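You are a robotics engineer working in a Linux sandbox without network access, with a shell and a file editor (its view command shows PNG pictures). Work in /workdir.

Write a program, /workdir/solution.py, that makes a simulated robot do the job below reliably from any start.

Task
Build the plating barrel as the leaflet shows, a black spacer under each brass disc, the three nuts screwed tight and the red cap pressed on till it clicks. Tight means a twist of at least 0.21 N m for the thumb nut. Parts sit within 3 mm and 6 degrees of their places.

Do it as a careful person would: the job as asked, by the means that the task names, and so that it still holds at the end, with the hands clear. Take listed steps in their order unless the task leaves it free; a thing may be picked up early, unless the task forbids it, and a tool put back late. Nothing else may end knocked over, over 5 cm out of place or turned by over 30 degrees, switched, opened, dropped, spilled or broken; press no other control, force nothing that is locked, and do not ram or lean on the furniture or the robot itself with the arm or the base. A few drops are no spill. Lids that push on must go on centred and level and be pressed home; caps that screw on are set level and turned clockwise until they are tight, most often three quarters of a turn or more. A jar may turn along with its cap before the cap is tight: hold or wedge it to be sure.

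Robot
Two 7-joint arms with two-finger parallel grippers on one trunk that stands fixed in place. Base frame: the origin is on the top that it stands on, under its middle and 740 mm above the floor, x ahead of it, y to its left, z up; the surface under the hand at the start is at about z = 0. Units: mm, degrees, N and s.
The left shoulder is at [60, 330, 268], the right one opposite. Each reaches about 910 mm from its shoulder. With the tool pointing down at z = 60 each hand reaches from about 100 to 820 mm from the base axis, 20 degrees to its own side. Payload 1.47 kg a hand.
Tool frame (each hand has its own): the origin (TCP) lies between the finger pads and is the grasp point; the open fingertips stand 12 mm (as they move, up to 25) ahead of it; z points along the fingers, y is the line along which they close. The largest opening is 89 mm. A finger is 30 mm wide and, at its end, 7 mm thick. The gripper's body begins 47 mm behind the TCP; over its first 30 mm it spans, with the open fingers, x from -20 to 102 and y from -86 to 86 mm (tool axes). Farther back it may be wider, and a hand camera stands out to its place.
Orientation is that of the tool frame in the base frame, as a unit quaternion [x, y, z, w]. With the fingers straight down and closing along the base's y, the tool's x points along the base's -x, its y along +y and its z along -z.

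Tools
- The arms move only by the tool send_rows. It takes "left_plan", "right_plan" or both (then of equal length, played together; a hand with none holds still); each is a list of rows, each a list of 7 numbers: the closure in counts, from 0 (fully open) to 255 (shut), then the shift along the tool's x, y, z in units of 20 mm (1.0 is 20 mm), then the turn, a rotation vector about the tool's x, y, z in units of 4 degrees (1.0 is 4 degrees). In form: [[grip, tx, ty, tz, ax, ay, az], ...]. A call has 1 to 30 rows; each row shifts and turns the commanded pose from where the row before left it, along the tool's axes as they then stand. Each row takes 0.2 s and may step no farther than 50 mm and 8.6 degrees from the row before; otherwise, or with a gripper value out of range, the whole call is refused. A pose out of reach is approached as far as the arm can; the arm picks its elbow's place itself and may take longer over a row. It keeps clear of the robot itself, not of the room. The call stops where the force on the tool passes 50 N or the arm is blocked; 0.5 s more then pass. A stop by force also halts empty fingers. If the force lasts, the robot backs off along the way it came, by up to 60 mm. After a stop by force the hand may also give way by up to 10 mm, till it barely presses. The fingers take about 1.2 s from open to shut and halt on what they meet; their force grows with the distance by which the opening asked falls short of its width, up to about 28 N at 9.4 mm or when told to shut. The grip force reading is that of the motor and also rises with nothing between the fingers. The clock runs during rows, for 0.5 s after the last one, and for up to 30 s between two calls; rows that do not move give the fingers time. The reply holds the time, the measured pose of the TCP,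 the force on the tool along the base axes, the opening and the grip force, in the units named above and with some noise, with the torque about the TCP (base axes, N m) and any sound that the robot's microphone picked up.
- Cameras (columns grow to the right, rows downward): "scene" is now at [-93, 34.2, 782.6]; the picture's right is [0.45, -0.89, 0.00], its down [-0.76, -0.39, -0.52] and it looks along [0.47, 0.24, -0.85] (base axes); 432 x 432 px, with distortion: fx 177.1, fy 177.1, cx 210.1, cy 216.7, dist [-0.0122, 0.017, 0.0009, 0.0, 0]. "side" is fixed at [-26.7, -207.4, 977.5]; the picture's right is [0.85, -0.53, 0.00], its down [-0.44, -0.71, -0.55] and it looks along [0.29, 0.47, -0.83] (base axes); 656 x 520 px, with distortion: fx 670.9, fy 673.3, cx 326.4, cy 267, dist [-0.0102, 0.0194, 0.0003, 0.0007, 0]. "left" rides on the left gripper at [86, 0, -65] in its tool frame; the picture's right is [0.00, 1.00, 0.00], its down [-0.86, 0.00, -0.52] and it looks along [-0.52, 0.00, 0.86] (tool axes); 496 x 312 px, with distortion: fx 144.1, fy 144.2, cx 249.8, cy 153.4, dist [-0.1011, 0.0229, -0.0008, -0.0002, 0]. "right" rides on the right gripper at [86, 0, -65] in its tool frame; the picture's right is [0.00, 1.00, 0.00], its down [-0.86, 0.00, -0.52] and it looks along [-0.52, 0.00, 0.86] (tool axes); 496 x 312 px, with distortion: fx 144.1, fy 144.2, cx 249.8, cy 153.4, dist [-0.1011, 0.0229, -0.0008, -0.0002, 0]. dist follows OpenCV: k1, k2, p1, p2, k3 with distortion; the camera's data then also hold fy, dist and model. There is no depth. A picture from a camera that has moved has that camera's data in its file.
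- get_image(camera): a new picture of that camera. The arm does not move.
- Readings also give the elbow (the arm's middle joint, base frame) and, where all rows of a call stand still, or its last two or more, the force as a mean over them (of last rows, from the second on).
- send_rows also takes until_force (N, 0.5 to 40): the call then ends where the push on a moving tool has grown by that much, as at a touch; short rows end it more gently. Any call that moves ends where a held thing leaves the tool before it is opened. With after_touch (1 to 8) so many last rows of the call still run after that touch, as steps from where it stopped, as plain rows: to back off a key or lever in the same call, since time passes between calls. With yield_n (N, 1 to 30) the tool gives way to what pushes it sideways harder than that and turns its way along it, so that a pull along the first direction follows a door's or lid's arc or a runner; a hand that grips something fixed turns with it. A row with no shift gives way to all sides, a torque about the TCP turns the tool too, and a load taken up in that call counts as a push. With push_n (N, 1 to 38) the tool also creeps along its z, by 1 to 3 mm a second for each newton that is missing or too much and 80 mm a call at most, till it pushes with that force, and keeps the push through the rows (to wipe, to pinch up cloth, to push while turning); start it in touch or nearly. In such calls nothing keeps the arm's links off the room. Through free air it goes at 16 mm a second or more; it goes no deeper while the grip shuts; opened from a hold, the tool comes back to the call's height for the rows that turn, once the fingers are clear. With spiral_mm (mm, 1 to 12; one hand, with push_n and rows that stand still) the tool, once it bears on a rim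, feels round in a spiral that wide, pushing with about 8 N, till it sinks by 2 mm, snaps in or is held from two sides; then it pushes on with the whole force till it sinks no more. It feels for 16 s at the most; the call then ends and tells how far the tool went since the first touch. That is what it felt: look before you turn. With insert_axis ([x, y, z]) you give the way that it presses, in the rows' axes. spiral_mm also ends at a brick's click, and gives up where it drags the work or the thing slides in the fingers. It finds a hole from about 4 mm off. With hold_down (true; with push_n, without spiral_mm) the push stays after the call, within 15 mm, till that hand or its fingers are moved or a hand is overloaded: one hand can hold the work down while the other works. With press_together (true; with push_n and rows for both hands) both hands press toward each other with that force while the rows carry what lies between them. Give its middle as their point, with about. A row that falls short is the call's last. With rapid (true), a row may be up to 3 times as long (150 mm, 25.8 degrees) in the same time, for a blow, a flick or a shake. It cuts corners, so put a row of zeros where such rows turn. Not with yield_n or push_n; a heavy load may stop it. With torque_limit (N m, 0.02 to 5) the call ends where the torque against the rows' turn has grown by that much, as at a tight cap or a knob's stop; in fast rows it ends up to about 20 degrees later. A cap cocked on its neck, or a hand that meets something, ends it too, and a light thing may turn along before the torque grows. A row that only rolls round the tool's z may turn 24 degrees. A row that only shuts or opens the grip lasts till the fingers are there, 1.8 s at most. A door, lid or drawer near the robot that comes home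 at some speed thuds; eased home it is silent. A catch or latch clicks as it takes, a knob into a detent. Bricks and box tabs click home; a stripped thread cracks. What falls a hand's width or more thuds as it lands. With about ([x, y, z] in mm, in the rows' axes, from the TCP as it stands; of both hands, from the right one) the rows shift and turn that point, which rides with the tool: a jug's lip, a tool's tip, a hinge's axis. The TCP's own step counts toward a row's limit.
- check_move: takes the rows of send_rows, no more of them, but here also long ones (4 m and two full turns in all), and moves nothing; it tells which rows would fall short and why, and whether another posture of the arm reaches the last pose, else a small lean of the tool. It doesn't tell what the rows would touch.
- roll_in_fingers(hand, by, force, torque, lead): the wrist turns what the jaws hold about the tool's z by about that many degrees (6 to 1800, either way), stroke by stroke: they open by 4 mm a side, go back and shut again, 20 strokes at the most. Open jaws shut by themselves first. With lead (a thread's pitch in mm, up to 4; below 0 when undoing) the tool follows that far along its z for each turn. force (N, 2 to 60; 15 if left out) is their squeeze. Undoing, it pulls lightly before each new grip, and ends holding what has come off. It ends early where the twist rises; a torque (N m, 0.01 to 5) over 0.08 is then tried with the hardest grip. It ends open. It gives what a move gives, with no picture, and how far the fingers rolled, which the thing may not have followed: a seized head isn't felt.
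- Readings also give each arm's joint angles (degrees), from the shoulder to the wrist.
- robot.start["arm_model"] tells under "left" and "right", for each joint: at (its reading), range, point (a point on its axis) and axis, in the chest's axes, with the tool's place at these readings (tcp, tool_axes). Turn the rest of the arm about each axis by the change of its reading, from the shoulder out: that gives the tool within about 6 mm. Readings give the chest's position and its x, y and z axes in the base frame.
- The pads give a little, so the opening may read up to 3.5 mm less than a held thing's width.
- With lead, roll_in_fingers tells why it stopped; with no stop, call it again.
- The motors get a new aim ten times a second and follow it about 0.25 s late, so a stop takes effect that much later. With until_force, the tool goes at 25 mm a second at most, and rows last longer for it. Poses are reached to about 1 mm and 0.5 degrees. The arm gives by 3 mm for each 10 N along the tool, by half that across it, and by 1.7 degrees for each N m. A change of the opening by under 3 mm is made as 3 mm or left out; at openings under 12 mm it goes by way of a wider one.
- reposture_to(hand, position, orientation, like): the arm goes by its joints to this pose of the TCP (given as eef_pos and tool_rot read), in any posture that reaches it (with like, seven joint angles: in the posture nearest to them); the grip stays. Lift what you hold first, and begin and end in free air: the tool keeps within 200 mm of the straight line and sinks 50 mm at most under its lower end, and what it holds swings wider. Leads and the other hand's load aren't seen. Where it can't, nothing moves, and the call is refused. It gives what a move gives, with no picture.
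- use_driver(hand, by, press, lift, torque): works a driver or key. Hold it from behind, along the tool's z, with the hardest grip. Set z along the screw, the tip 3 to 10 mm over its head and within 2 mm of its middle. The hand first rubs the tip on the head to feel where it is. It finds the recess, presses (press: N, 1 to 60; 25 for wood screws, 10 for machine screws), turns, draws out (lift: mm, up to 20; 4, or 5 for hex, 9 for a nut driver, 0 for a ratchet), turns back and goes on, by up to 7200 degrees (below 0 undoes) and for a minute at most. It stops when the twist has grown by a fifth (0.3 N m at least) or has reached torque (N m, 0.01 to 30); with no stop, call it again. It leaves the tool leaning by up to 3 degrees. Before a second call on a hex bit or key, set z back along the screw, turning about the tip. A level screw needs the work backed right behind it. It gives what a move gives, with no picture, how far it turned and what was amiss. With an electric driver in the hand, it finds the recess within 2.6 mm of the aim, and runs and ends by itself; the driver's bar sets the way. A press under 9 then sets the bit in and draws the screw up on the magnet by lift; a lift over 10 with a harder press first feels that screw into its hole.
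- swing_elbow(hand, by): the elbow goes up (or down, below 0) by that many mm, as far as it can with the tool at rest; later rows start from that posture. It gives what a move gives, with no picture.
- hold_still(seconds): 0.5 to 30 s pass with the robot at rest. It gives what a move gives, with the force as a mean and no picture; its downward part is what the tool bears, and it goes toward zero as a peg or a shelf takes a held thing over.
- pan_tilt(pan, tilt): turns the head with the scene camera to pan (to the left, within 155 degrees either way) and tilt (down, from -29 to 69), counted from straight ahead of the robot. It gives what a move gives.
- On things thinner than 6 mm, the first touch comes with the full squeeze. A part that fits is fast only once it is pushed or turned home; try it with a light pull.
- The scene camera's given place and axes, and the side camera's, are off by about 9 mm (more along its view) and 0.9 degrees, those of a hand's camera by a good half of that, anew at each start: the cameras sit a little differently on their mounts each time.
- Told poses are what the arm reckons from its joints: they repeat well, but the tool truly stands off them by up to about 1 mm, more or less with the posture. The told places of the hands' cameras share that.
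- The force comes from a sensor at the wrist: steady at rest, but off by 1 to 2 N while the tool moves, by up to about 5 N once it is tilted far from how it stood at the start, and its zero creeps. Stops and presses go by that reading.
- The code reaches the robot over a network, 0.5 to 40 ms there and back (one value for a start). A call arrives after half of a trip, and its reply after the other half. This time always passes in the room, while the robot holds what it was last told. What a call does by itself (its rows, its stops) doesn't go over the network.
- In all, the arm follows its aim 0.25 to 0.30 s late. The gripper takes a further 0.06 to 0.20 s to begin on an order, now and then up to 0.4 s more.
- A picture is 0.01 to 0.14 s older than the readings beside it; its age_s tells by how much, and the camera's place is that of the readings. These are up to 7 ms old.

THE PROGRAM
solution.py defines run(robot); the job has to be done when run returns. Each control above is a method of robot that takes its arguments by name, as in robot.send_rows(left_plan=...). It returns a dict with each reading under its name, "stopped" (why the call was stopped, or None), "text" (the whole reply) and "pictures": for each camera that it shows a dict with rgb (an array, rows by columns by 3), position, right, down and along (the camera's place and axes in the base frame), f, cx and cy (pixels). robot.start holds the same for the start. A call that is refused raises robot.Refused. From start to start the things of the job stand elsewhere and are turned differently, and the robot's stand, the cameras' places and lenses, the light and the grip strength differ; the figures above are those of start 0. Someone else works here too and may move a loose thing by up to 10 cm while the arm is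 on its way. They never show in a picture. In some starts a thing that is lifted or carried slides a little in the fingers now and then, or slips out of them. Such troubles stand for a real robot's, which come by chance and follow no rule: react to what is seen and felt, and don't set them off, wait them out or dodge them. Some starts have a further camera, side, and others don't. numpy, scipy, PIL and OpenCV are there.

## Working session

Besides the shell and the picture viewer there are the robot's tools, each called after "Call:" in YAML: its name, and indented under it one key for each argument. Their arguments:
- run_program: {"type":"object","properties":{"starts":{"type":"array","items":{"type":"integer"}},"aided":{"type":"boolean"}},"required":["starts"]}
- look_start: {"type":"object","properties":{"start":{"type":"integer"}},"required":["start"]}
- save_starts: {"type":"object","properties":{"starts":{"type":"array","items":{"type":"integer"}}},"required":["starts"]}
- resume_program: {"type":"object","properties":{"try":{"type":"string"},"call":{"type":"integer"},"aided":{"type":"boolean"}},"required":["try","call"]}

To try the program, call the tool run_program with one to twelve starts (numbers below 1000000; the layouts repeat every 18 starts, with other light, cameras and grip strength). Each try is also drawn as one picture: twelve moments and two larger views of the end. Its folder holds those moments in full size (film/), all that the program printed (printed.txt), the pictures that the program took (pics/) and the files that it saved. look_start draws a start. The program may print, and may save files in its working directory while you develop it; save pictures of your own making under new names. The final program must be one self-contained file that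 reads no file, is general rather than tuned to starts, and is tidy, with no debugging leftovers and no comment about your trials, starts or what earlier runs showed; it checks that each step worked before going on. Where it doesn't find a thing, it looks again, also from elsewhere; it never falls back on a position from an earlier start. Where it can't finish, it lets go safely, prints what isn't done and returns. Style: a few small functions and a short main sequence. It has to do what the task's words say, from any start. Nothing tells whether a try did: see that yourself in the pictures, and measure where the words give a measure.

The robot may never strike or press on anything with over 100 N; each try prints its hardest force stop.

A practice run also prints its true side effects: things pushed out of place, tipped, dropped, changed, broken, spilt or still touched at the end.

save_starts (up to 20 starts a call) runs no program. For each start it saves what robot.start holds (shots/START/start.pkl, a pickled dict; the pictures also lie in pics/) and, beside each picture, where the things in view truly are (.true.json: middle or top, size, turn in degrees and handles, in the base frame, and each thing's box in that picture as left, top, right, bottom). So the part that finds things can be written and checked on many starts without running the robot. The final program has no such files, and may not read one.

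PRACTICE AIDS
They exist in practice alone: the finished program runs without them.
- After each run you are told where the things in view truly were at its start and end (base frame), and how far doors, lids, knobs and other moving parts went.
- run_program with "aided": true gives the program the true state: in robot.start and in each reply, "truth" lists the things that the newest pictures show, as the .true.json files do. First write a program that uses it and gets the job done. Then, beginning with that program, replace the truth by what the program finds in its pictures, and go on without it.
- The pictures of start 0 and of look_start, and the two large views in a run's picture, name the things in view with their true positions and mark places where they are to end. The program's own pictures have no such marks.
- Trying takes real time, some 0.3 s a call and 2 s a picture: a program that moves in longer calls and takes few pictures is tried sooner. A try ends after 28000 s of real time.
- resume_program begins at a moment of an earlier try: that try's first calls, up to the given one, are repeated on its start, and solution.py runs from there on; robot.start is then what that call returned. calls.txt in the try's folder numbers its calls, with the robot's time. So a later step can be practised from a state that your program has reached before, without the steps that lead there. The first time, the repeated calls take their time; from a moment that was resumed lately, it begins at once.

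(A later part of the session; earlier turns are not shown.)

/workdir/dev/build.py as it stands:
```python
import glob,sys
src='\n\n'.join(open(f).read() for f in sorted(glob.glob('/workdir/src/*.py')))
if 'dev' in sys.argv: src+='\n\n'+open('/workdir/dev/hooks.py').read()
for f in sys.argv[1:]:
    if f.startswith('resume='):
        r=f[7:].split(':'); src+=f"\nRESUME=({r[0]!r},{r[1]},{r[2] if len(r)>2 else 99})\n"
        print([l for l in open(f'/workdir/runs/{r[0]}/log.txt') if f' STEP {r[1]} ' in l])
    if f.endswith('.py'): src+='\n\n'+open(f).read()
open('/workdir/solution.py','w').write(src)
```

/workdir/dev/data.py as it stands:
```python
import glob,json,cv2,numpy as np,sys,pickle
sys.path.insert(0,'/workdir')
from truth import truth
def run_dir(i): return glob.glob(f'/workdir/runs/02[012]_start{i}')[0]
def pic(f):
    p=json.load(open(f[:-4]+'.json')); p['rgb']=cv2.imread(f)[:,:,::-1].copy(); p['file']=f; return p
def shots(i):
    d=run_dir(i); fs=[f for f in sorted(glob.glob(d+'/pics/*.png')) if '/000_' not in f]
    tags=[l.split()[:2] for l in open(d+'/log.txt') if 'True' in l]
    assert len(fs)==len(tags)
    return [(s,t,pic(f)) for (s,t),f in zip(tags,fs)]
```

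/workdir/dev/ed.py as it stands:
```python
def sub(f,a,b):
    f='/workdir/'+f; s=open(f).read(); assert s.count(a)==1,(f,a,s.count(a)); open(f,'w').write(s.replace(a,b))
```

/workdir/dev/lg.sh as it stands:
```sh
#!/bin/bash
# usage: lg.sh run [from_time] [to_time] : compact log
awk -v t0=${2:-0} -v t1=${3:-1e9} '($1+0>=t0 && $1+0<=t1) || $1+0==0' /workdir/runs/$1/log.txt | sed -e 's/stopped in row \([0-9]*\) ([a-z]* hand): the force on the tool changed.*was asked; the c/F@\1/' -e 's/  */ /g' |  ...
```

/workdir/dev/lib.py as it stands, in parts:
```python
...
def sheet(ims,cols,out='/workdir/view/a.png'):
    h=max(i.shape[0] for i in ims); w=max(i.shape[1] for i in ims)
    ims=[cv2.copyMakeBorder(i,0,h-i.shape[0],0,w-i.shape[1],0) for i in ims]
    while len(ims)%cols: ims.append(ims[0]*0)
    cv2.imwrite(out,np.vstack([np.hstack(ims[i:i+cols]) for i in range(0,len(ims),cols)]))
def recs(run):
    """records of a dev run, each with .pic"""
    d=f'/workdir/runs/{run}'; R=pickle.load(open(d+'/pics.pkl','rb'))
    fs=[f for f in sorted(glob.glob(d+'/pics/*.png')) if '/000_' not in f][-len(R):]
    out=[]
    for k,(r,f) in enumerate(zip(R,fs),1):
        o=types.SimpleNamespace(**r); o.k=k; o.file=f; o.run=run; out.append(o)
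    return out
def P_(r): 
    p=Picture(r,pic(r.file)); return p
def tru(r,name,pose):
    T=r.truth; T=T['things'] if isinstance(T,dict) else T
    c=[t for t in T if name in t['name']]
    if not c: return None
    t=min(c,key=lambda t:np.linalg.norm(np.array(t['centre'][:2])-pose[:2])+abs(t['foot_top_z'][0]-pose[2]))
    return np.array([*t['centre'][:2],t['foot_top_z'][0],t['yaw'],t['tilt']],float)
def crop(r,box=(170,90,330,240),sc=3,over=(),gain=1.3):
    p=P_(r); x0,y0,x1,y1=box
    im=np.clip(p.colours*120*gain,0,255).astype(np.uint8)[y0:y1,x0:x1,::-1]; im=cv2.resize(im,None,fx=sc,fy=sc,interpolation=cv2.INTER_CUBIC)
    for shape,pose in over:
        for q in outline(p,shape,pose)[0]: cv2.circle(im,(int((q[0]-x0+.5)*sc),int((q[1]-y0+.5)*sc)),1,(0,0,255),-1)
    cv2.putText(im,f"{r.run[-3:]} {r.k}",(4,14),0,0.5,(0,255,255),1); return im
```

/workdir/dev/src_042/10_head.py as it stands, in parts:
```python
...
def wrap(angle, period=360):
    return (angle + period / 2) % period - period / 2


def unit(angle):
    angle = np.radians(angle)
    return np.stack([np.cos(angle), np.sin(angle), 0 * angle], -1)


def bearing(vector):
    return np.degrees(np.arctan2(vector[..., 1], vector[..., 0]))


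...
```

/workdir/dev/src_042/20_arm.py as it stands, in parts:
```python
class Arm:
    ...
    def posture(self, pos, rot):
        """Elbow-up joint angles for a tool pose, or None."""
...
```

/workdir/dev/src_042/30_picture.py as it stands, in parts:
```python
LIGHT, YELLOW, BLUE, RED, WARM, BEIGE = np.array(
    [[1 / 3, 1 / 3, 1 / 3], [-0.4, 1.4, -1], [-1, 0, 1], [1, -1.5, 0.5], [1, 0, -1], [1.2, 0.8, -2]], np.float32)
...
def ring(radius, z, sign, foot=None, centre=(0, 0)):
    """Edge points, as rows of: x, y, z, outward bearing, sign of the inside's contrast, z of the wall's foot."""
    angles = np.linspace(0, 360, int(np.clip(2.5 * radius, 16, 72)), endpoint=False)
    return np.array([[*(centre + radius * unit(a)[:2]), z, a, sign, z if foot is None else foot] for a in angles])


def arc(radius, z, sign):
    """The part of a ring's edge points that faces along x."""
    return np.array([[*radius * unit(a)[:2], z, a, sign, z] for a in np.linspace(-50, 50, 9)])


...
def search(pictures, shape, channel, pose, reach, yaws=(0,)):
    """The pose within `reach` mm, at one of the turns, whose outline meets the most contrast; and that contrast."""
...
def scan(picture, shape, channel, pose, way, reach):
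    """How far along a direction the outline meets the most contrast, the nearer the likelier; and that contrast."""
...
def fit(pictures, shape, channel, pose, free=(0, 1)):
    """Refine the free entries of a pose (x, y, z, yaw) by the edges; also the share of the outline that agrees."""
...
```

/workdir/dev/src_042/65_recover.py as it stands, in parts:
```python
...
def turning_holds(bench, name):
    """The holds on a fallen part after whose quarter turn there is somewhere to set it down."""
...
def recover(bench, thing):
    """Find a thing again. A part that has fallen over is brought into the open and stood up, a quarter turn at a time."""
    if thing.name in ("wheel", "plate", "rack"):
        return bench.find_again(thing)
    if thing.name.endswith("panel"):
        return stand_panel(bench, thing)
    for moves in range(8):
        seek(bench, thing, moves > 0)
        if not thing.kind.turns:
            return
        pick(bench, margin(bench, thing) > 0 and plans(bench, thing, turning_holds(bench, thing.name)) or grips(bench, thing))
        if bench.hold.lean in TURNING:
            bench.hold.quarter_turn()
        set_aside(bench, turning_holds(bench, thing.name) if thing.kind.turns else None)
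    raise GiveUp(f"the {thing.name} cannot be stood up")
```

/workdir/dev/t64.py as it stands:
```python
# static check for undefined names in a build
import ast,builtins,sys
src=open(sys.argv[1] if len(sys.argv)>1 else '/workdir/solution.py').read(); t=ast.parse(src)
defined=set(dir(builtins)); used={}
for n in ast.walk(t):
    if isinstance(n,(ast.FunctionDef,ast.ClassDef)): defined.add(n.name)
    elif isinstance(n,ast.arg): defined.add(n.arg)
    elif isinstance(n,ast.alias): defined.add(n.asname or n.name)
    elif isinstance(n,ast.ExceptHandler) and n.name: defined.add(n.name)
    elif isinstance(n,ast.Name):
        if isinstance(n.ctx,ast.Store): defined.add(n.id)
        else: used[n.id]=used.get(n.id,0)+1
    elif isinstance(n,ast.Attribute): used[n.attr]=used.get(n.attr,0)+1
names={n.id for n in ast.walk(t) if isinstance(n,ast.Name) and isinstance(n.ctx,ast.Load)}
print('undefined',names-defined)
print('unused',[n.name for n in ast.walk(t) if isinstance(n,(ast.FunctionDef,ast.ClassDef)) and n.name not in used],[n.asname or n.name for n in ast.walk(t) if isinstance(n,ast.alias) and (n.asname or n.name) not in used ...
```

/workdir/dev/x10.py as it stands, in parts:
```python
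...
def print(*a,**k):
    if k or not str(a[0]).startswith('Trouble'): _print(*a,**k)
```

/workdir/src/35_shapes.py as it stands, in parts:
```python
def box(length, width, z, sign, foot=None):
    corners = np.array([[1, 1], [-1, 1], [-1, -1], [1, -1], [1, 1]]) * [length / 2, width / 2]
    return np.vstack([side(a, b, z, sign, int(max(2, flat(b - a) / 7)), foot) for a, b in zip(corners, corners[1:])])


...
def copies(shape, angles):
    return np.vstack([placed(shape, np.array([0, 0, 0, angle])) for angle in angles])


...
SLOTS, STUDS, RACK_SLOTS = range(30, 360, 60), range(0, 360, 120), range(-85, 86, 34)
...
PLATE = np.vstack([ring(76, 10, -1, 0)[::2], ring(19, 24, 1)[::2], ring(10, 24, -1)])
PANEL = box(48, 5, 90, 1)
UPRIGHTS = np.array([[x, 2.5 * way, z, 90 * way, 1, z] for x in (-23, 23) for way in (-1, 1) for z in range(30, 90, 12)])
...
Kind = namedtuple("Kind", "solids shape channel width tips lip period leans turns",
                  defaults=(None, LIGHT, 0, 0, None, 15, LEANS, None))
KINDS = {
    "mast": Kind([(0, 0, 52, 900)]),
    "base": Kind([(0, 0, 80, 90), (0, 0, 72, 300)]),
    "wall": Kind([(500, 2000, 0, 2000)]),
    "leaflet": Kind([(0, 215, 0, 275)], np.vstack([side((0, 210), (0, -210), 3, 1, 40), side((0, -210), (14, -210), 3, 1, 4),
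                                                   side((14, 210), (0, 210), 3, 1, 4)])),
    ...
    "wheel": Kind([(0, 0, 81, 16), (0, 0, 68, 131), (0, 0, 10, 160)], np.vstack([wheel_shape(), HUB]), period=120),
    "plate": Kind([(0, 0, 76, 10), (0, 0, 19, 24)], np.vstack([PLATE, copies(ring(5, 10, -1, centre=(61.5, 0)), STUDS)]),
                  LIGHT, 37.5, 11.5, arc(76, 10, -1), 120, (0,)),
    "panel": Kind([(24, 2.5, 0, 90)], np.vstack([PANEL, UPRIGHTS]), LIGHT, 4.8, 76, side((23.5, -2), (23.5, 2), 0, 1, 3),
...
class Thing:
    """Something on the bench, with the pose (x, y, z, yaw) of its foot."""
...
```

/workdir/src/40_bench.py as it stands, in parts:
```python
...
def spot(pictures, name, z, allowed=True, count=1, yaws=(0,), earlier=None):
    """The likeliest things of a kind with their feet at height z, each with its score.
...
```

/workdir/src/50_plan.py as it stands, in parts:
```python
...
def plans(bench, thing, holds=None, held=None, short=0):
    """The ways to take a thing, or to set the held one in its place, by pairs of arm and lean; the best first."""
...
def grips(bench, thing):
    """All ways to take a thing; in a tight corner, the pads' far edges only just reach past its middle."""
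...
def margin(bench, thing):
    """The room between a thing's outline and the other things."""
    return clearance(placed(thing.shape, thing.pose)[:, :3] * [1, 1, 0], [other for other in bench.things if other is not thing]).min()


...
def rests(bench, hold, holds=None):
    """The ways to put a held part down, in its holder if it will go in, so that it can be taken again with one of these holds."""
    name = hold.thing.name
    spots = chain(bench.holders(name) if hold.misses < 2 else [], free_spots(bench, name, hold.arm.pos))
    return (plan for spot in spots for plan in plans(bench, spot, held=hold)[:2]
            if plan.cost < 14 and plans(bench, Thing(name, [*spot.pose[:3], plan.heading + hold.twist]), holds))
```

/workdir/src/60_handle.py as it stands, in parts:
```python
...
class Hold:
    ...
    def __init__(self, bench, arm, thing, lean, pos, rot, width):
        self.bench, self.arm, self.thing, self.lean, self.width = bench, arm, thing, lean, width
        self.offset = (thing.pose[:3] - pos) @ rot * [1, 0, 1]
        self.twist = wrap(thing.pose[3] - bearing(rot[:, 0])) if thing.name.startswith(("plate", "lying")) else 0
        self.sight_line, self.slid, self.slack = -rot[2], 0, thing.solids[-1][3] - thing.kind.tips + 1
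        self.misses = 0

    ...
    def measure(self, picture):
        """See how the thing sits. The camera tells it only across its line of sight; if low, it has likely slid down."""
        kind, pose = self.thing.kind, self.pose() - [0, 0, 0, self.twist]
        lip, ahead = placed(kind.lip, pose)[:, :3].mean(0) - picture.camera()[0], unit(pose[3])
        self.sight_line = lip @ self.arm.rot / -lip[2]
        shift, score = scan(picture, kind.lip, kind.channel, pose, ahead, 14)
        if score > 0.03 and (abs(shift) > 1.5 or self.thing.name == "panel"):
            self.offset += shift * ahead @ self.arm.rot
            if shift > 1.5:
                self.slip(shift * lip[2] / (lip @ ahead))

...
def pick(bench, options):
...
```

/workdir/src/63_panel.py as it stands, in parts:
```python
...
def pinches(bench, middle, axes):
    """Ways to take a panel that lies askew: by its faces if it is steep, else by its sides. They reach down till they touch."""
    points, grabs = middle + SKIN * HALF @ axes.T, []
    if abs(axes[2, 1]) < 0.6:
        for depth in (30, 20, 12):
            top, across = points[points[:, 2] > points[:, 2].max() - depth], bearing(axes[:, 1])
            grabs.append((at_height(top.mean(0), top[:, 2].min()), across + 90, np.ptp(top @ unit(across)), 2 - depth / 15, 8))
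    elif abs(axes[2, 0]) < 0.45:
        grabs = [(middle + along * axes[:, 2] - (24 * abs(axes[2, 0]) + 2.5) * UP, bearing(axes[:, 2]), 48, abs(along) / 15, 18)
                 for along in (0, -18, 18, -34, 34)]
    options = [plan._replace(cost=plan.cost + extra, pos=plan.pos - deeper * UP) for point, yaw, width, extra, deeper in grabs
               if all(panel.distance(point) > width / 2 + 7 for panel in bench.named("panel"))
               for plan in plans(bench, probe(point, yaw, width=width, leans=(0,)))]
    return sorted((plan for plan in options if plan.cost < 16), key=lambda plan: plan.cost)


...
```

```bash
cd /workdir && dev/lg.sh 044_start9 414 800 170 | grep -v " ! " | cut -c1-170 | head -70
```

```text
 0.0 #0 STEP 0 survey
 414.7 #298 FOUND plate [307. 600. 0. 64.] true [ 307. 600. 0. -115. 0.]
 419.1 #300 hover plate l [243 251 107] h=34 lean=0 cost=1.0
 420.3 #302 locate wheel pic60 moved [-0.1 -0.1 -0.1] score 0.49 support 0.50 err [-0. -0.3 0.3]
 426.9 #306 hover plate l [307 600 0] h=-56 lean=0 cost=2.7
 428.9 #308 locate plate pic61 moved [-0.1 -0.1 0.4] score 0.57 support 0.60 err [-0.1 -0.1 -0.6]
 436.3 #313 held plate 37.6
 440.1 #315 hover plate l [242 251 107] h=34 lean=0 cost=1.0
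 441.5 #317 inhand plate true-est(tool) [-0.8 -0.1 4.8] tilt 0.0 op 37.2
 441.5 #317 scan pic62 shift 9.6 score 0.04
 441.5 #317 offset plate [ 9.3 -0. 36. ]
 443.3 #319 touches [ 9.3 -0. 36. ]
 445.4 #321 touches [ 9.3 -0. 36. ]
 447.7 #323 touches [ 9.3 -0. 36. ]
 449.8 #325 touches [ 9.3 -0. 36. ]
 451.9 #327 touches [ 9.3 -0. 36. ]
 454.0 #329 touches [ 9.3 -0. 36. ]
 456.1 #331 touches [ 9.3 -0. 36. ]
 458.2 #333 touches [ 9.3 -0. 36. ]
 460.3 #335 touches [ 9.3 -0. 36. ]
 462.3 #337 touches [ 9.3 -0. 36. ]
 464.3 #339 touches [ 9.3 -0. 36. ]
 466.3 #341 touches [ 9.3 -0. 36. ]
 468.4 #343 touches [ 9.3 -0. 36. ]
 469.1 #344 TROUBLE the plate will not go in ['persist', 'persist', 'fit_plate', 'enter']
 473.4 #347 hover plate l [240 590 0] h=-0 lean=0 cost=0.9
 483.3 #352 ASIDE plate [240. 590. 0. 120.]
 487.3 #355 hover plate l [242 251 107] h=-86 lean=0 cost=1.0
 488.6 #357 locate wheel pic63 moved [ 0.2 -0.2 0.2] score 0.50 support 0.54 err [ 0.2 -0.5 0.5]
 493.1 #361 hover plate l [240 590 0] h=0 lean=0 cost=2.0
 495.1 #363 locate plate pic64 moved [-10.5 -0.2 4. ] score 0.46 support 0.54 err [-0.5 -0.2 1. ]
 503.0 #368 held plate 37.6
 505.3 #370 hover plate l [243 251 107] h=-85 lean=0 cost=1.0
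 506.5 #372 inhand plate true-est(tool) [0.3 0.7 3.4] tilt 0.0 op 37.2
 506.5 #372 scan pic65 shift 0.2 score 0.16
 506.5 #372 offset plate [-0.2 0. 36.4]
 510.2 #375 touches [-0.9 0.1 39.2]
 513.5 #378 touches [-0.9 0.1 39.2]
 516.7 #381 touches [-0.9 0.1 39.2]
 519.8 #384 touches [-0.9 0.1 39.2]
 523.1 #387 touches [-0.9 0.1 39.2]
 526.3 #390 touches [-0.9 0.1 39.2]
 529.6 #393 touches [-0.9 0.1 39.2]
 532.7 #396 touches [-0.9 0.1 39.2]
 535.9 #399 touches [-0.9 0.1 39.2]
 539.1 #402 touches [-0.9 0.1 39.2]
 542.4 #405 touches [-0.9 0.1 39.2]
 545.4 #408 touches [-0.9 0.1 39.2]
 548.6 #411 touches [-0.9 0.1 39.2]
 549.4 #412 TROUBLE the plate will not go in ['persist', 'persist', 'fit_plate', 'enter']
 553.1 #415 hover plate l [240 590 0] h=0 lean=0 cost=0.9
 563.8 #420 ASIDE plate [240. 590. 0. 120.]
 568.4 #423 hover plate l [243 251 107] h=35 lean=0 cost=6.0
 569.8 #425 locate wheel pic66 moved [-0.3 0.4 -0.1] score 0.52 support 0.54 err [-0.1 -0.2 0.4]
 574.9 #429 hover plate l [240 590 0] h=0 lean=0 cost=6.9
 576.9 #431 locate plate pic67 moved [ 0.6 -0.3 4.3] score 0.57 support 0.64 err [-0.4 0.7 0.3]
 584.6 #436 held plate 37.6
 587.5 #438 hover plate l [242 251 107] h=34 lean=0 cost=6.0
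 588.8 #440 inhand plate true-est(tool) [-1.2 -0.7 0.1] tilt 0.0 op 37.6
 588.8 #440 scan pic68 shift 8.6 score 0.04
 588.8 #440 offset plate [ 8.9 -0. 37. ]
 590.9 #442 touches [ 8.9 -0. 37. ]
 595.1 #445 touches [ 8.9 -0. 37. ]
 598.3 #448 touches [ 8.9 -0. 37. ]
 601.4 #451 touches [ 8.9 -0. 37. ]
 604.6 #454 touches [ 8.9 -0. 37. ]
 607.9 #457 touches [ 8.9 -0. 37. ]
 611.1 #460 touches [ 8.9 -0. 37. ]
 614.3 #463 touches [ 8.9 -0. 37. ]
 617.5 #466 touches [ 8.9 -0. 37. ]
```

```bash
cd /workdir && cat dev/lib.py; ls runs/044_start9/pics | head -5; ls runs/044_start9/pics | wc -l
```

```text
import sys,glob,types,time,pickle
sys.path.insert(0,'/workdir/dev')
for _f in sorted(glob.glob('/workdir/src/*.py')): exec(compile(open(_f).read(),_f,'exec'))
from data import *
np.set_printoptions(suppress=True,precision=2,linewidth=170)
def wheel_truth(i):
    t=[t for t in truth(i) if 'wheel' in t['name']][0]; return np.array([*t['centre'][:2],0,t['yaw']],float)
def load(i,mounts=None):
    A={s:types.SimpleNamespace(side=s,mount=np.zeros(6) if mounts is None else mounts[i,s]) for s in('left','right')}
    return A,[(s,t,Picture(A[s],p)) for s,t,p in shots(i)]
def draw(p,shape,pose,box=None,sc=5,gain=1.0):
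    im=np.clip(p.colours*120*gain,0,255).astype(np.uint8)[:,:,::-1]
    px,n=outline(p,shape,pose)
    c=px.mean(0); h=box or int(abs(px-c).max()+8); x0,y0=int(c[0]-h),int(c[1]-h)
    im=cv2.copyMakeBorder(im,200,200,200,200,0)[y0+200:y0+200+2*h,x0+200:x0+200+2*h]
    im=cv2.resize(im,None,fx=sc,fy=sc,interpolation=cv2.INTER_CUBIC)
    for q in px: cv2.circle(im,(int((q[0]-x0+.5)*sc),int((q[1]-y0+.5)*sc)),1,(0,0,255),-1)
    return im
def sheet(ims,cols,out='/workdir/view/a.png'):
    h=max(i.shape[0] for i in ims); w=max(i.shape[1] for i in ims)
    ims=[cv2.copyMakeBorder(i,0,h-i.shape[0],0,w-i.shape[1],0) for i in ims]
    while len(ims)%cols: ims.append(ims[0]*0)
    cv2.imwrite(out,np.vstack([np.hstack(ims[i:i+cols]) for i in range(0,len(ims),cols)]))
def recs(run):
    """records of a dev run, each with .pic"""
    d=f'/workdir/runs/{run}'; R=pickle.load(open(d+'/pics.pkl','rb'))
    fs=[f for f in sorted(glob.glob(d+'/pics/*.png')) if '/000_' not in f][-len(R):]
    out=[]
    for k,(r,f) in enumerate(zip(R,fs),1):
        o=types.SimpleNamespace(**r); o.k=k; o.file=f; o.run=run; out.append(o)
    return out
def P_(r): 
    p=Picture(r,pic(r.file)); return p
def tru(r,name,pose):
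    T=r.truth; T=T['things'] if isinstance(T,dict) else T
    c=[t for t in T if name in t['name']]
    if not c: return None
    t=min(c,key=lambda t:np.linalg.norm(np.array(t['centre'][:2])-pose[:2])+abs(t['foot_top_z'][0]-pose[2]))
    return np.array([*t['centre'][:2],t['foot_top_z'][0],t['yaw'],t['tilt']],float)
def crop(r,box=(170,90,330,240),sc=3,over=(),gain=1.3):
    p=P_(r); x0,y0,x1,y1=box
    im=np.clip(p.colours*120*gain,0,255).astype(np.uint8)[y0:y1,x0:x1,::-1]; im=cv2.resize(im,None,fx=sc,fy=sc,interpolation=cv2.INTER_CUBIC)
    for shape,pose in over:
        for q in outline(p,shape,pose)[0]: cv2.circle(im,(int((q[0]-x0+.5)*sc),int((q[1]-y0+.5)*sc)),1,(0,0,255),-1)
    cv2.putText(im,f"{r.run[-3:]} {r.k}",(4,14),0,0.5,(0,255,255),1); return im
000_left.json
000_left.png
000_right.json
000_right.png
000_scene.json
220
```

```bash
cd /workdir && cat > dev/t70.py <<'E'
from lib import *
R=recs('044_start9')
ims=[]
for k in (62,65,68,71):
    r=R[k-1]; print(k,r.hold, tru(r,'plate',r.hold[1]) if r.hold else None, tru(r,'wheel',r.hold[1]) if r.hold else None)
    ims.append(crop(r,(110,0,390,240),2,[(KINDS['plate'].shape,r.hold[1])] if r.hold else []))
sheet(ims,2)
E
cd dev && python3 t70.py
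```

```text
62 ('plate', array([242.7 , 251.39, 163.8 , 154.13]), 0) [242. 251. 159. -22.   0.] [243. 252.   0.  94.   0.]
65 ('plate', array([243.68, 251.4 , 163.4 ,  34.64]), 0) [ 243.  251.  160. -142.    0.] [243. 252.   0.  94.   0.]
68 ('plate', array([243.34, 252.1 , 163.1 , 154.36]), 0) [242. 252. 163. -26.   0.] [243. 252.   0.  94.   0.]
71 None None None
```

View /workdir/view/a.png

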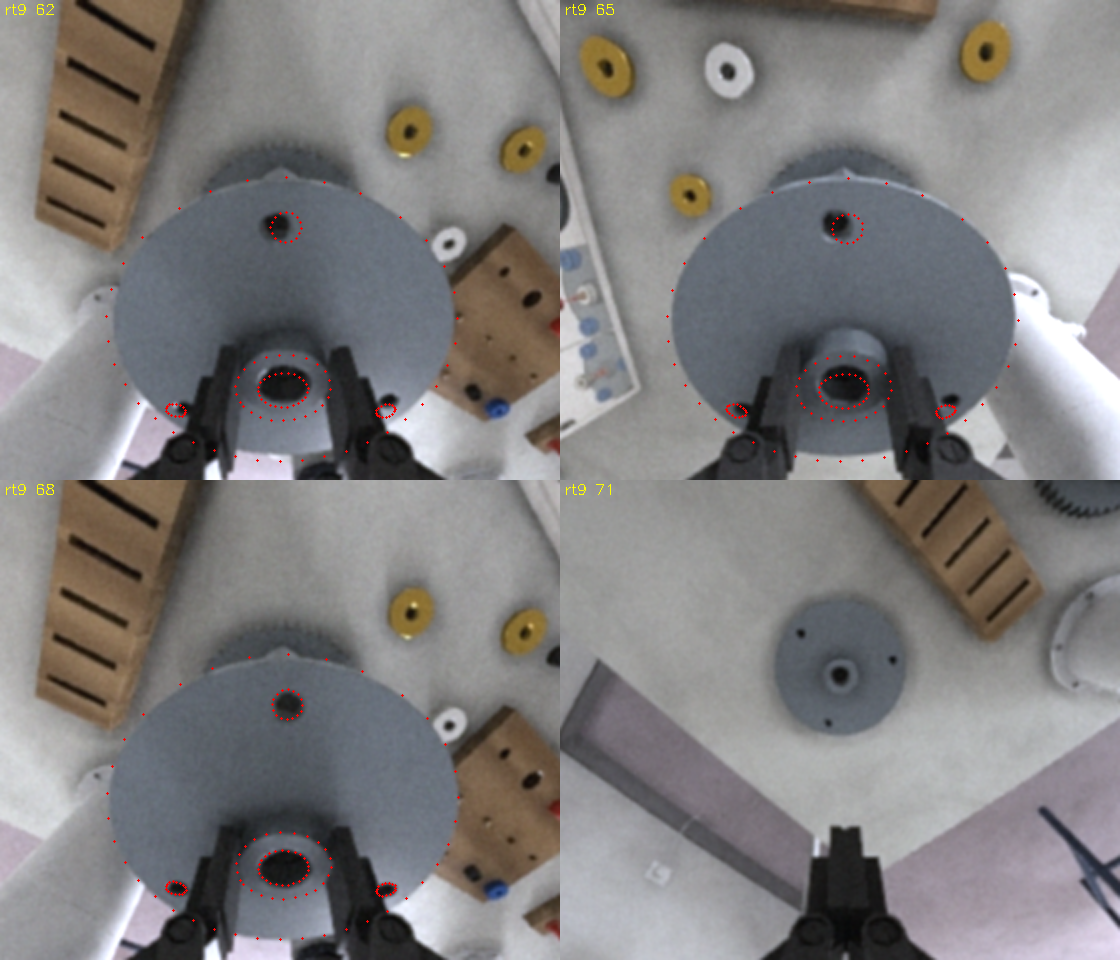

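```bash
cd /workdir && cat > dev/t71.py <<'E'
from lib import *
import os
sh=KINDS['plate'].shape
for d in sorted(glob.glob('/workdir/runs/0[234]*')):
    run=os.path.basename(d)
    if not os.path.exists(d+'/pics.pkl'): continue
    try: R=recs(run)
    except Exception as e: continue
    for r in R:
        if r.hold and r.hold[0]=='plate':
            p=P_(r); h=r.hold[1]; t0=time.time()
            pose,sc=max((search([p],sh,LIGHT,h-[0,0,dz,0],4,range(-10,11,2)) for dz in range(0,11,2)),key=lambda f:f[1])
            pose,sup=fit([p],sh,LIGHT,pose,(0,1,2,3))
            t=tru(r,'plate',h) if r.truth else None
            dd=pose-h
            print(run,r.k,'moved',dd[:3]@r.rot,f'{dd[3]:.1f} sc {sc:.2f} sup {sup:.2f}','' if t is None else f'err {(pose-t[:4])[:3]@r.rot} {wrap(pose[3]-t[3],60):.1f}',f'{time.time()-t0:.1f}s')
E
cd dev && python3 t71.py
```

```text
024_start13 67 moved [-0.36  0.14 -0.33] -0.5 sc 0.15 sup 0.19 err [ 0.2  -0.35 -0.83] -0.9 0.4s
031_start0 64 moved [-0.73 -0.12  0.2 ] -0.6 sc 0.13 sup 0.17 err [-0.27  0.43 -0.1 ] -0.1 0.3s
037_start18 64 moved [-0.6  -0.95 -0.36] -1.1 sc 0.18 sup 0.25 err [ 0.19 -1.61 -0.56] -1.8 0.3s
037_start19 71 moved [-0.54 -1.28  0.5 ] -1.6 sc 0.14 sup 0.18 err [-0.5  -1.36  0.5 ] -1.5 0.3s
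038_start23 63 moved [-1.46  3.06  6.03] 2.8 sc 0.14 sup 0.13  0.3s
038_start28 82 moved [-0.14 -0.39 -0.31] -0.5 sc 0.18 sup 0.25  0.2s
039_start30 82 moved [-3.35 -3.52 12.06] -3.1 sc 0.13 sup 0.18  0.2s
039_start32 82 moved [0.56 0.24 0.16] 0.2 sc 0.14 sup 0.19  0.3s
039_start35 85 moved [0.15 0.97 1.49] -0.0 sc 0.15 sup 0.15  0.3s
039_start37 86 moved [-0.67 -0.17 -0.48] -0.9 sc 0.13 sup 0.16  0.4s
040_start20 81 moved [-0.68  1.67  3.11] 0.7 sc 0.16 sup 0.16  0.3s
040_start21 65 moved [-0.71  2.89  3.18] 1.9 sc 0.14 sup 0.13  0.2s
040_start24 64 moved [-0.88  2.7   3.9 ] 1.6 sc 0.15 sup 0.19  0.4s
040_start27 63 moved [0.17 2.93 9.57] 2.9 sc 0.10 sup 0.12  0.3s
040_start29 64 moved [0.49 3.21 7.11] 3.9 sc 0.12 sup 0.14  0.4s
040_start31 64 moved [ 0.23 -0.45  0.64] -0.9 sc 0.16 sup 0.21  0.4s
040_start33 87 moved [-0.65  3.52  3.49] 1.8 sc 0.14 sup 0.15  0.2s
040_start34 69 moved [-1.16  0.93  9.89] -6.5 sc 0.08 sup 0.10  0.2s
040_start34 72 moved [1.14 4.32 8.75] -0.8 sc 0.08 sup 0.10  0.3s
044_start0 86 moved [-1.35  5.49 -0.02] -10.0 sc 0.00 sup 0.00 err [-2.23  5.85 -0.22] -10.1 0.2s
044_start1 79 moved [-2.14 -1.67  2.91] -2.0 sc 0.13 sup 0.15 err [-1.62 -2.08  2.31] -1.7 0.2s
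044_start10 109 moved [-0.02 -0.24 -0.65] -1.2 sc 0.13 sup 0.15 err [-0.11 -0.01 -0.55] -0.9 0.2s
044_start13 92 moved [ 0.1  -0.45 -0.03] -0.3 sc 0.15 sup 0.18 err [ 0.38 -0.8  -0.92] -0.9 0.2s
044_start2 57 moved [ 0.08 -0.13 -0.36] -0.4 sc 0.13 sup 0.13 err [-0.56 -0.09 -0.56] -0.5 0.2s
044_start4 82 moved [-0.98  0.36 -0.55] -0.7 sc 0.14 sup 0.14 err [-1.59  0.58 -0.85] -1.0 0.2s
044_start5 144 moved [-1.82  1.57  1.2 ] 1.1 sc 0.14 sup 0.15 err [-1.21  1.67  0.8 ] 0.5 0.2s
044_start7 92 moved [-1.85  2.76  7.32] 2.1 sc 0.12 sup 0.15 err [-2.53  2.71  6.33] 2.8 0.2s
044_start9 62 moved [-0.81  0.87  3.93] 4.5 sc 0.13 sup 0.18 err [ 0.01  0.95 -0.87] 0.6 0.3s
044_start9 65 moved [-0.31  2.41  7.3 ] 5.7 sc 0.16 sup 0.13 err [-0.66  1.71  3.9 ] 2.3 0.3s
044_start9 68 moved [-1.26  0.02  0.94] -0.1 sc 0.12 sup 0.17 err [-0.1   0.69  0.84] 0.2 0.2s
044_start9 86 moved [-1.39  2.97  7.21] 0.9 sc 0.17 sup 0.15 err [-1.78  2.21  4.11] 2.4 0.2s
```

```bash
cd /workdir && cat > dev/t71.py <<'E'
from lib import *
import os
lip=ring(5,10,-1,centre=(61.5,0))
ims=[]
for d in sorted(glob.glob('/workdir/runs/0[234]*')):
    run=os.path.basename(d)
    if not os.path.exists(d+'/pics.pkl'): continue
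    try: R=recs(run)
    except Exception as e: continue
    for r in R:
        if r.hold and r.hold[0]=='plate':
            p=P_(r); h=r.hold[1].copy(); h[3]=bearing(r.rot[:,0]); 
            a,s1=scan(p,lip,LIGHT,h,unit(h[3]+90),10); h[3]+=np.degrees(a/61.5)
            b,s2=scan(p,lip,LIGHT,h,unit(h[3]),14)
            t=tru(r,'plate',h) if r.truth else None
            print(run,r.k,f'yaw {np.degrees(a/61.5):.1f} ({s1:.2f}) shift {b:.1f} ({s2:.2f})','' if t is None else f'true {(t[:4]-h)[:3]@r.rot} yawerr {wrap(h[3]-t[3],60):.1f}')
            ims.append(crop(r,(220,80,285,140),2,[(lip,h+[*b*unit(h[3]),0])]))
sheet(ims,8)
E
cd dev && python3 t71.py
```

```text
024_start13 67 yaw -0.0 (0.12) shift -0.6 (0.13) true [-0.56  0.49  0.5 ] yawerr -0.5
031_start0 64 yaw -0.4 (0.14) shift -0.8 (0.17) true [-0.46 -0.55  0.3 ] yawerr 0.1
037_start18 64 yaw -0.4 (0.13) shift -0.8 (0.15) true [-0.79  0.66  0.2 ] yawerr -0.9
037_start19 71 yaw -0.2 (0.20) shift -0.6 (0.23) true [-0.04  0.09  0.  ] yawerr -0.1
038_start23 63 yaw 0.2 (0.20) shift 0.2 (0.20) 
038_start28 82 yaw -0.0 (0.18) shift -0.0 (0.18) 
039_start30 82 yaw -0.0 (0.17) shift 0.4 (0.17) 
039_start32 82 yaw -0.4 (0.11) shift -0.0 (0.12) 
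039_start35 85 yaw -0.9 (0.20) shift 0.6 (0.24) 
039_start37 86 yaw -1.1 (0.14) shift -0.6 (0.16) 
040_start20 81 yaw -0.9 (0.24) shift 0.2 (0.27) 
040_start21 65 yaw -0.2 (0.15) shift -0.0 (0.15) 
040_start24 64 yaw -0.4 (0.17) shift -0.0 (0.18) 
040_start27 63 yaw -0.7 (0.06) shift -2.0 (0.10) 
040_start29 64 yaw -0.7 (0.09) shift -0.2 (0.09) 
040_start31 64 yaw -0.4 (0.18) shift -0.0 (0.19) 
040_start33 87 yaw -1.5 (0.12) shift 1.0 (0.14) 
040_start34 69 yaw 6.3 (0.07) shift -0.0 (0.09) 
040_start34 72 yaw 6.3 (0.08) shift 0.2 (0.11) 
044_start0 86 yaw -9.3 (0.00) shift -14.0 (0.00) true [ 0.88 -0.36  0.2 ] yawerr -9.5
044_start1 79 yaw -0.4 (0.10) shift -1.4 (0.17) true [-0.52  0.41  0.6 ] yawerr -0.0
044_start10 109 yaw -0.9 (0.22) shift -0.0 (0.23) true [ 0.09 -0.23 -0.1 ] yawerr -0.3
044_start13 92 yaw -0.0 (0.14) shift -0.0 (0.14) true [-0.28  0.36  0.9 ] yawerr -0.6
044_start2 57 yaw -0.2 (0.15) shift -0.0 (0.15) true [ 0.64 -0.04  0.2 ] yawerr -0.0
044_start4 82 yaw -1.3 (0.16) shift -0.2 (0.17) true [ 0.61 -0.22  0.3 ] yawerr -1.2
044_start5 144 yaw -0.4 (0.12) shift -1.6 (0.15) true [-0.6  -0.09  0.4 ] yawerr -0.9
044_start7 92 yaw -1.1 (0.21) shift 0.2 (0.23) true [0.68 0.05 1.  ] yawerr -0.0
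044_start9 62 yaw 3.5 (0.12) shift -0.0 (0.15) true [-0.82 -0.08  4.8 ] yawerr -0.5
044_start9 65 yaw 2.6 (0.10) shift 1.2 (0.17) true [0.35 0.7  3.4 ] yawerr -0.7
044_start9 68 yaw -0.6 (0.11) shift -0.8 (0.14) true [-1.16 -0.67  0.1 ] yawerr -0.1
044_start9 86 yaw -2.0 (0.15) shift 0.8 (0.20) true [0.39 0.76 3.1 ] yawerr -0.4
```

View /workdir/view/a.png

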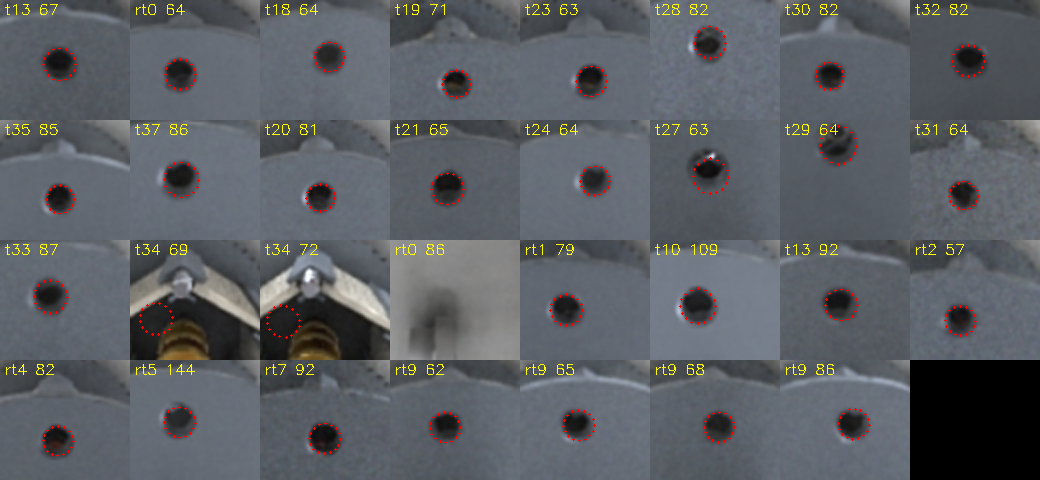

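```bash
cd /workdir && grep -n "scan\|plate" runs/040_start34/log.txt | sed -n '/hover plate/,$p' | cut -c1-150 | head -24; cat > dev/t72.py <<'E'
from lib import *
R=recs('044_start2')
r=R[110]; print([(n,p.astype(int).tolist()) for n,p in r.things if n not in('panel',)])
sheet([crop(R[k],(60,0,440,200),2) for k in (109,110,111)],2)
E
cd dev && python3 t72.py
```

```text
238: 770.9 #576 hover plate l [290  44 107] h=-31 lean=0 cost=0.3
240: 777.2 #582 hover plate l [381 396   0] h=8 lean=0 cost=0.4
241: 779.3 #584   locate plate pic68 moved [-1.4 -1.8  1.2] score 0.54 support 0.64 
242: 786.6 #589   held plate 37.4
243: 788.5 #591 hover plate l [291  45 107] h=-32 lean=0 cost=0.3
244: 789.7 #593   scan pic69 shift 0.4 score 0.08
245: 789.7 #593   offset plate [-0.4 -0.  37. ]
253: 806.9 #607 TROUBLE the plate will not go home ['persist', 'persist', 'fit_plate', 'seat']
254: 810.2 #610 hover plate l [440 352   0] h=0 lean=0 cost=0.1
256: 822.8 #618 hover plate l [291  45 107] h=-152 lean=0 cost=1.7
258: 829.1 #624 hover plate l [440 352   0] h=0 lean=0 cost=1.7
259: 831.0 #626   locate plate pic71 moved [-0.7  1.  -0.6] score 0.60 support 0.65 
260: 838.9 #631   held plate 37.4
261: 841.5 #633 hover plate l [291  44 107] h=-153 lean=0 cost=1.7
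262: 842.7 #635   scan pic72 shift -0.0 score 0.12
263: 842.7 #635   offset plate [ 0.5  0.  36. ]
267: 856.3 #647   shows plate pic73 0.38+0.51 dz 1.1 true None
278: 878.4 #662   scan pic75 shift 0.2 score 0.16
300:1053.8 #764   scan pic78 shift -0.0 score 0.10
317:1179.7 #838   scan pic81 shift -0.0 score 0.09
330:1311.0 #911   scan pic84 shift 0.8 score 0.28
343:1351.3 #944   scan pic87 shift -0.0 score 0.14
[('mast', [0, 0, 0, 0]), ('base', [59, 330, 0, 0]), ('base', [59, -330, 0, 0]), ('wheel', [309, 171, 0, 91]), ('tray', [320, -126, 0, 267]), ('rack', [314, 311, 0, 90]), ('leaflet', [472, 136, 0, 1]), ('leaflet', [438, -560, 0, 0]), ('wall', [1225, 0, 0, 0]), ('cap', [380, -157, 20, 267]), ('disc', [318, -156, 18, 0]), ('disc', [164, 238, 0, 0]), ('disc', [148, 62, 0, 0]), ('spacer', [176, 160, 0, 0]), ('spacer', [410, 58, 0, 0]), ('spacer', [192, 36, 0, 0]), ('nut', [72, 16, 0, 180]), ('nut', [251, -201, 18, 324])]
```

View /workdir/view/a.png

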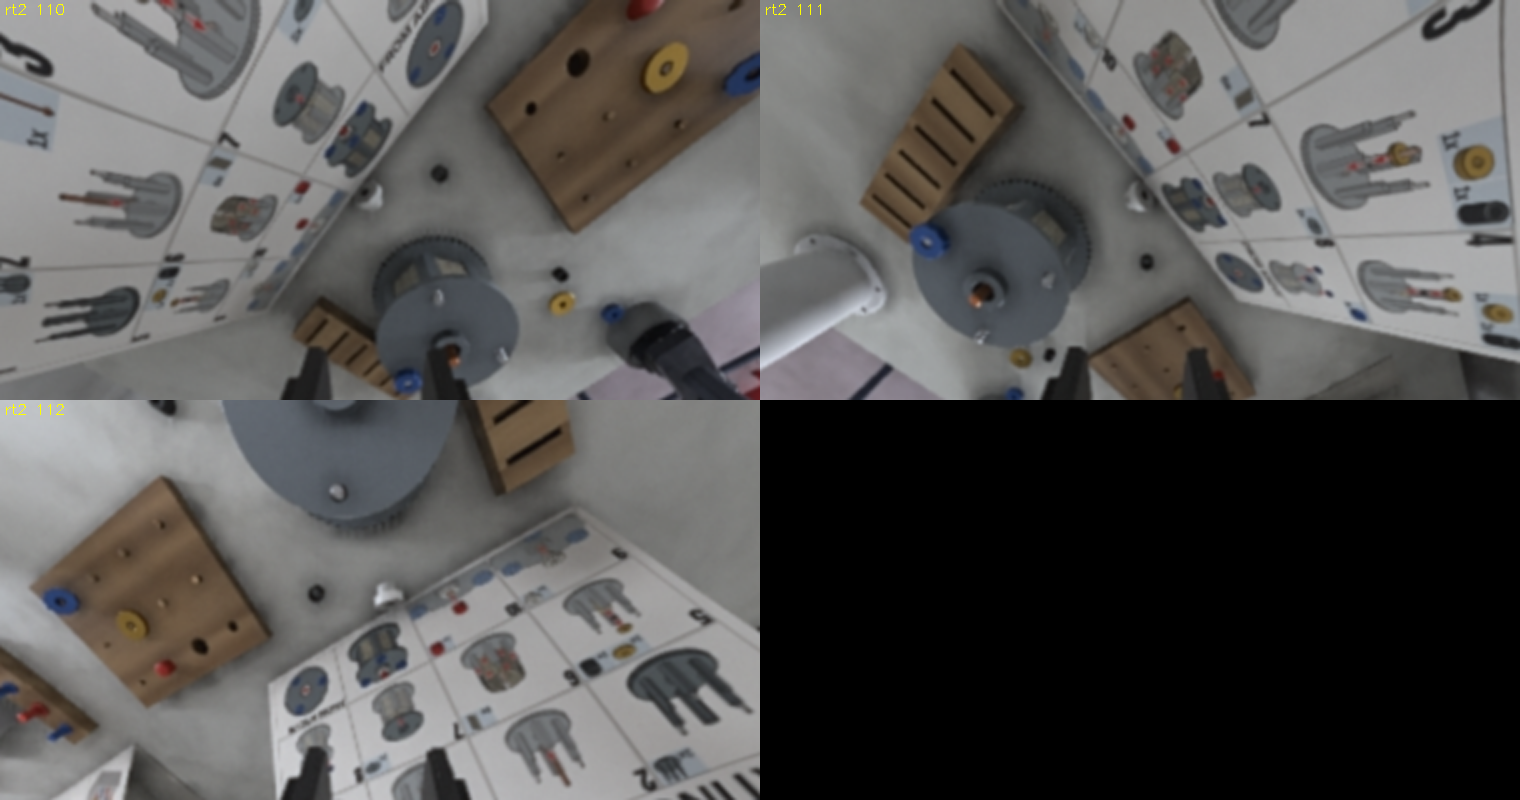

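```bash
cd /workdir && cp -r src dev/src_044 && cat > /tmp/e.py <<'E'
import sys; sys.path.insert(0,'/workdir/dev')
from ed import sub
sub('60_handle.py','''if thing.name.startswith(("plate", "lying")) else 0''','''if thing.name.startswith("lying") else 0''')
sub('60_handle.py','''        kind, pose = self.thing.kind, self.pose() - [0, 0, 0, self.twist]
''','''        kind, pose = self.thing.kind, self.pose()
        if self.thing.name == "plate":  # it may have turned as well, which shows at its nearest hole
            spin = np.degrees(scan(picture, kind.lip, LIGHT, pose, unit(pose[3] + 90), 10)[0] / 61.5)
            self.twist += spin * (abs(spin) > 1.5)
            pose = self.pose()
''')
sub('35_shapes.py','''    "plate": Kind([(0, 0, 76, 10), (0, 0, 19, 24)], np.vstack([PLATE, copies(ring(5, 10, -1, centre=(61.5, 0)), STUDS)]),
                  LIGHT, 37.5, 11.5, arc(76, 10, -1), 120, (0,)),''','''    "plate": Kind([(0, 0, 76, 10), (0, 0, 19, 24)], np.vstack([PLATE, copies(HOLE, STUDS)]), LIGHT, 37.5, 11.5, HOLE, 120, (0,)),''')
sub('35_shapes.py','''PANEL = box(48, 5, 90, 1)''','''HOLE = ring(5, 10, -1, centre=(61.5, 0))
PANEL = box(48, 5, 90, 1)''')
sub('63_panel.py','width=width, leans=(0,)','width=width, leans=(0, 20, -20)')
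sub('50_plan.py','''    return (plan for spot in spots for plan in plans(bench, spot, held=hold)[:2]
            if plan.cost < 14 and plans(bench, Thing(name, [*spot.pose[:3], plan.heading + hold.twist]), holds))''','''    return (plan for spot in spots for plan in plans(bench, spot, held=hold)[:2]
            if plan.cost < 14 and any(again.arm.posture(again.pos, again.rot) is not None for again in
                                      plans(bench, Thing(name, [*spot.pose[:3], plan.heading + hold.twist]), holds)[:2]))''')
sub('65_recover.py','''        pick(bench, margin(bench, thing) > 0 and plans(bench, thing, turning_holds(bench, thing.name)) or grips(bench, thing))
''','''        turning = plans(bench, thing, turning_holds(bench, thing.name)) if margin(bench, thing) > 0 else []
        pick(bench, turning[:5] + grips(bench, thing))
''')
E
cat dev/ed.py; python3 /tmp/e.py; python3 dev/build.py; python3 dev/t64.py; sed -n 1,40p dev/t69.py
```

```text
def sub(f,a,b):
    f='/workdir/'+f; s=open(f).read(); assert s.count(a)==1,(f,a,s.count(a)); open(f,'w').write(s.replace(a,b))
undefined set()
unused ['run'] []
from t62 import *
def tilted(yaw,roll,pitch): return turn(yaw*UP)@turn([0,-pitch,0])@turn([roll,0,0])@flat_axes(0)
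for run,k,i,m,a in (('042_start15',26,15,(283,359,3),flat_axes(175)),('042_start4',86,4,(255,141,3),flat_axes(27)),('042_start6',38,6,(285,176,17),tilted(115,16,6)),('042_start8',90,8,(278,235,15),tilted(5,20,4)),
   ('042_start0',26,0,(285,520,9),tilted(-10,6,1)),('042_start11',26,11,(296,125,12),tilted(138,9,0)),('042_start7',26,7,(263,210,68),tilted(3,0,63)),('042_start9',43,9,(210,365,48),tilted(92,78,35))):
    b,R=setup(run,k,i); print(run); n=len(b.things); go(b,m,a)
    while panel_at_hand(b) and b.named('stray panel'): b.remove([p for p in b.named('panel') if grips(b,p)][0])
    print('  left in rack',len(b.named('panel')))
    for s in b.named('stray panel'): b.remove(s); go(b,m,a)Traceback (most recent call last):
  File "/tmp/e.py", line 3, in <module>
    sub('60_handle.py','''if thing.name.startswith(("plate", "lying")) else 0''','''if thing.name.startswith("lying") else 0''')
    ~~~^^^^^^^^^^^^^^^^^^^^^^^^^^^^^^^^^^^^^^^^^^^^^^^^^^^^^^^^^^^^^^^^^^^^^^^^^^^^^^^^^^^^^^^^^^^^^^^^^^^^^^^^^^^^^^^^^^^^^^^^^
  File "/workdir/dev/ed.py", line 2, in sub
    f='/workdir/'+f; s=open(f).read(); assert s.count(a)==1,(f,a,s.count(a)); open(f,'w').write(s.replace(a,b))
                       ~~~~^^^
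FileNotFoundError: [Errno 2] No such file or directory: '/workdir/60_handle.py'
```

```bash
cd /workdir && sed -i "s/sub('\([0-9]\)/sub('src\/\1/" /tmp/e.py && python3 /tmp/e.py; python3 dev/build.py; python3 dev/t64.py; python3 dev/build.py dev
```

```text
undefined set()
unused ['run'] []
```

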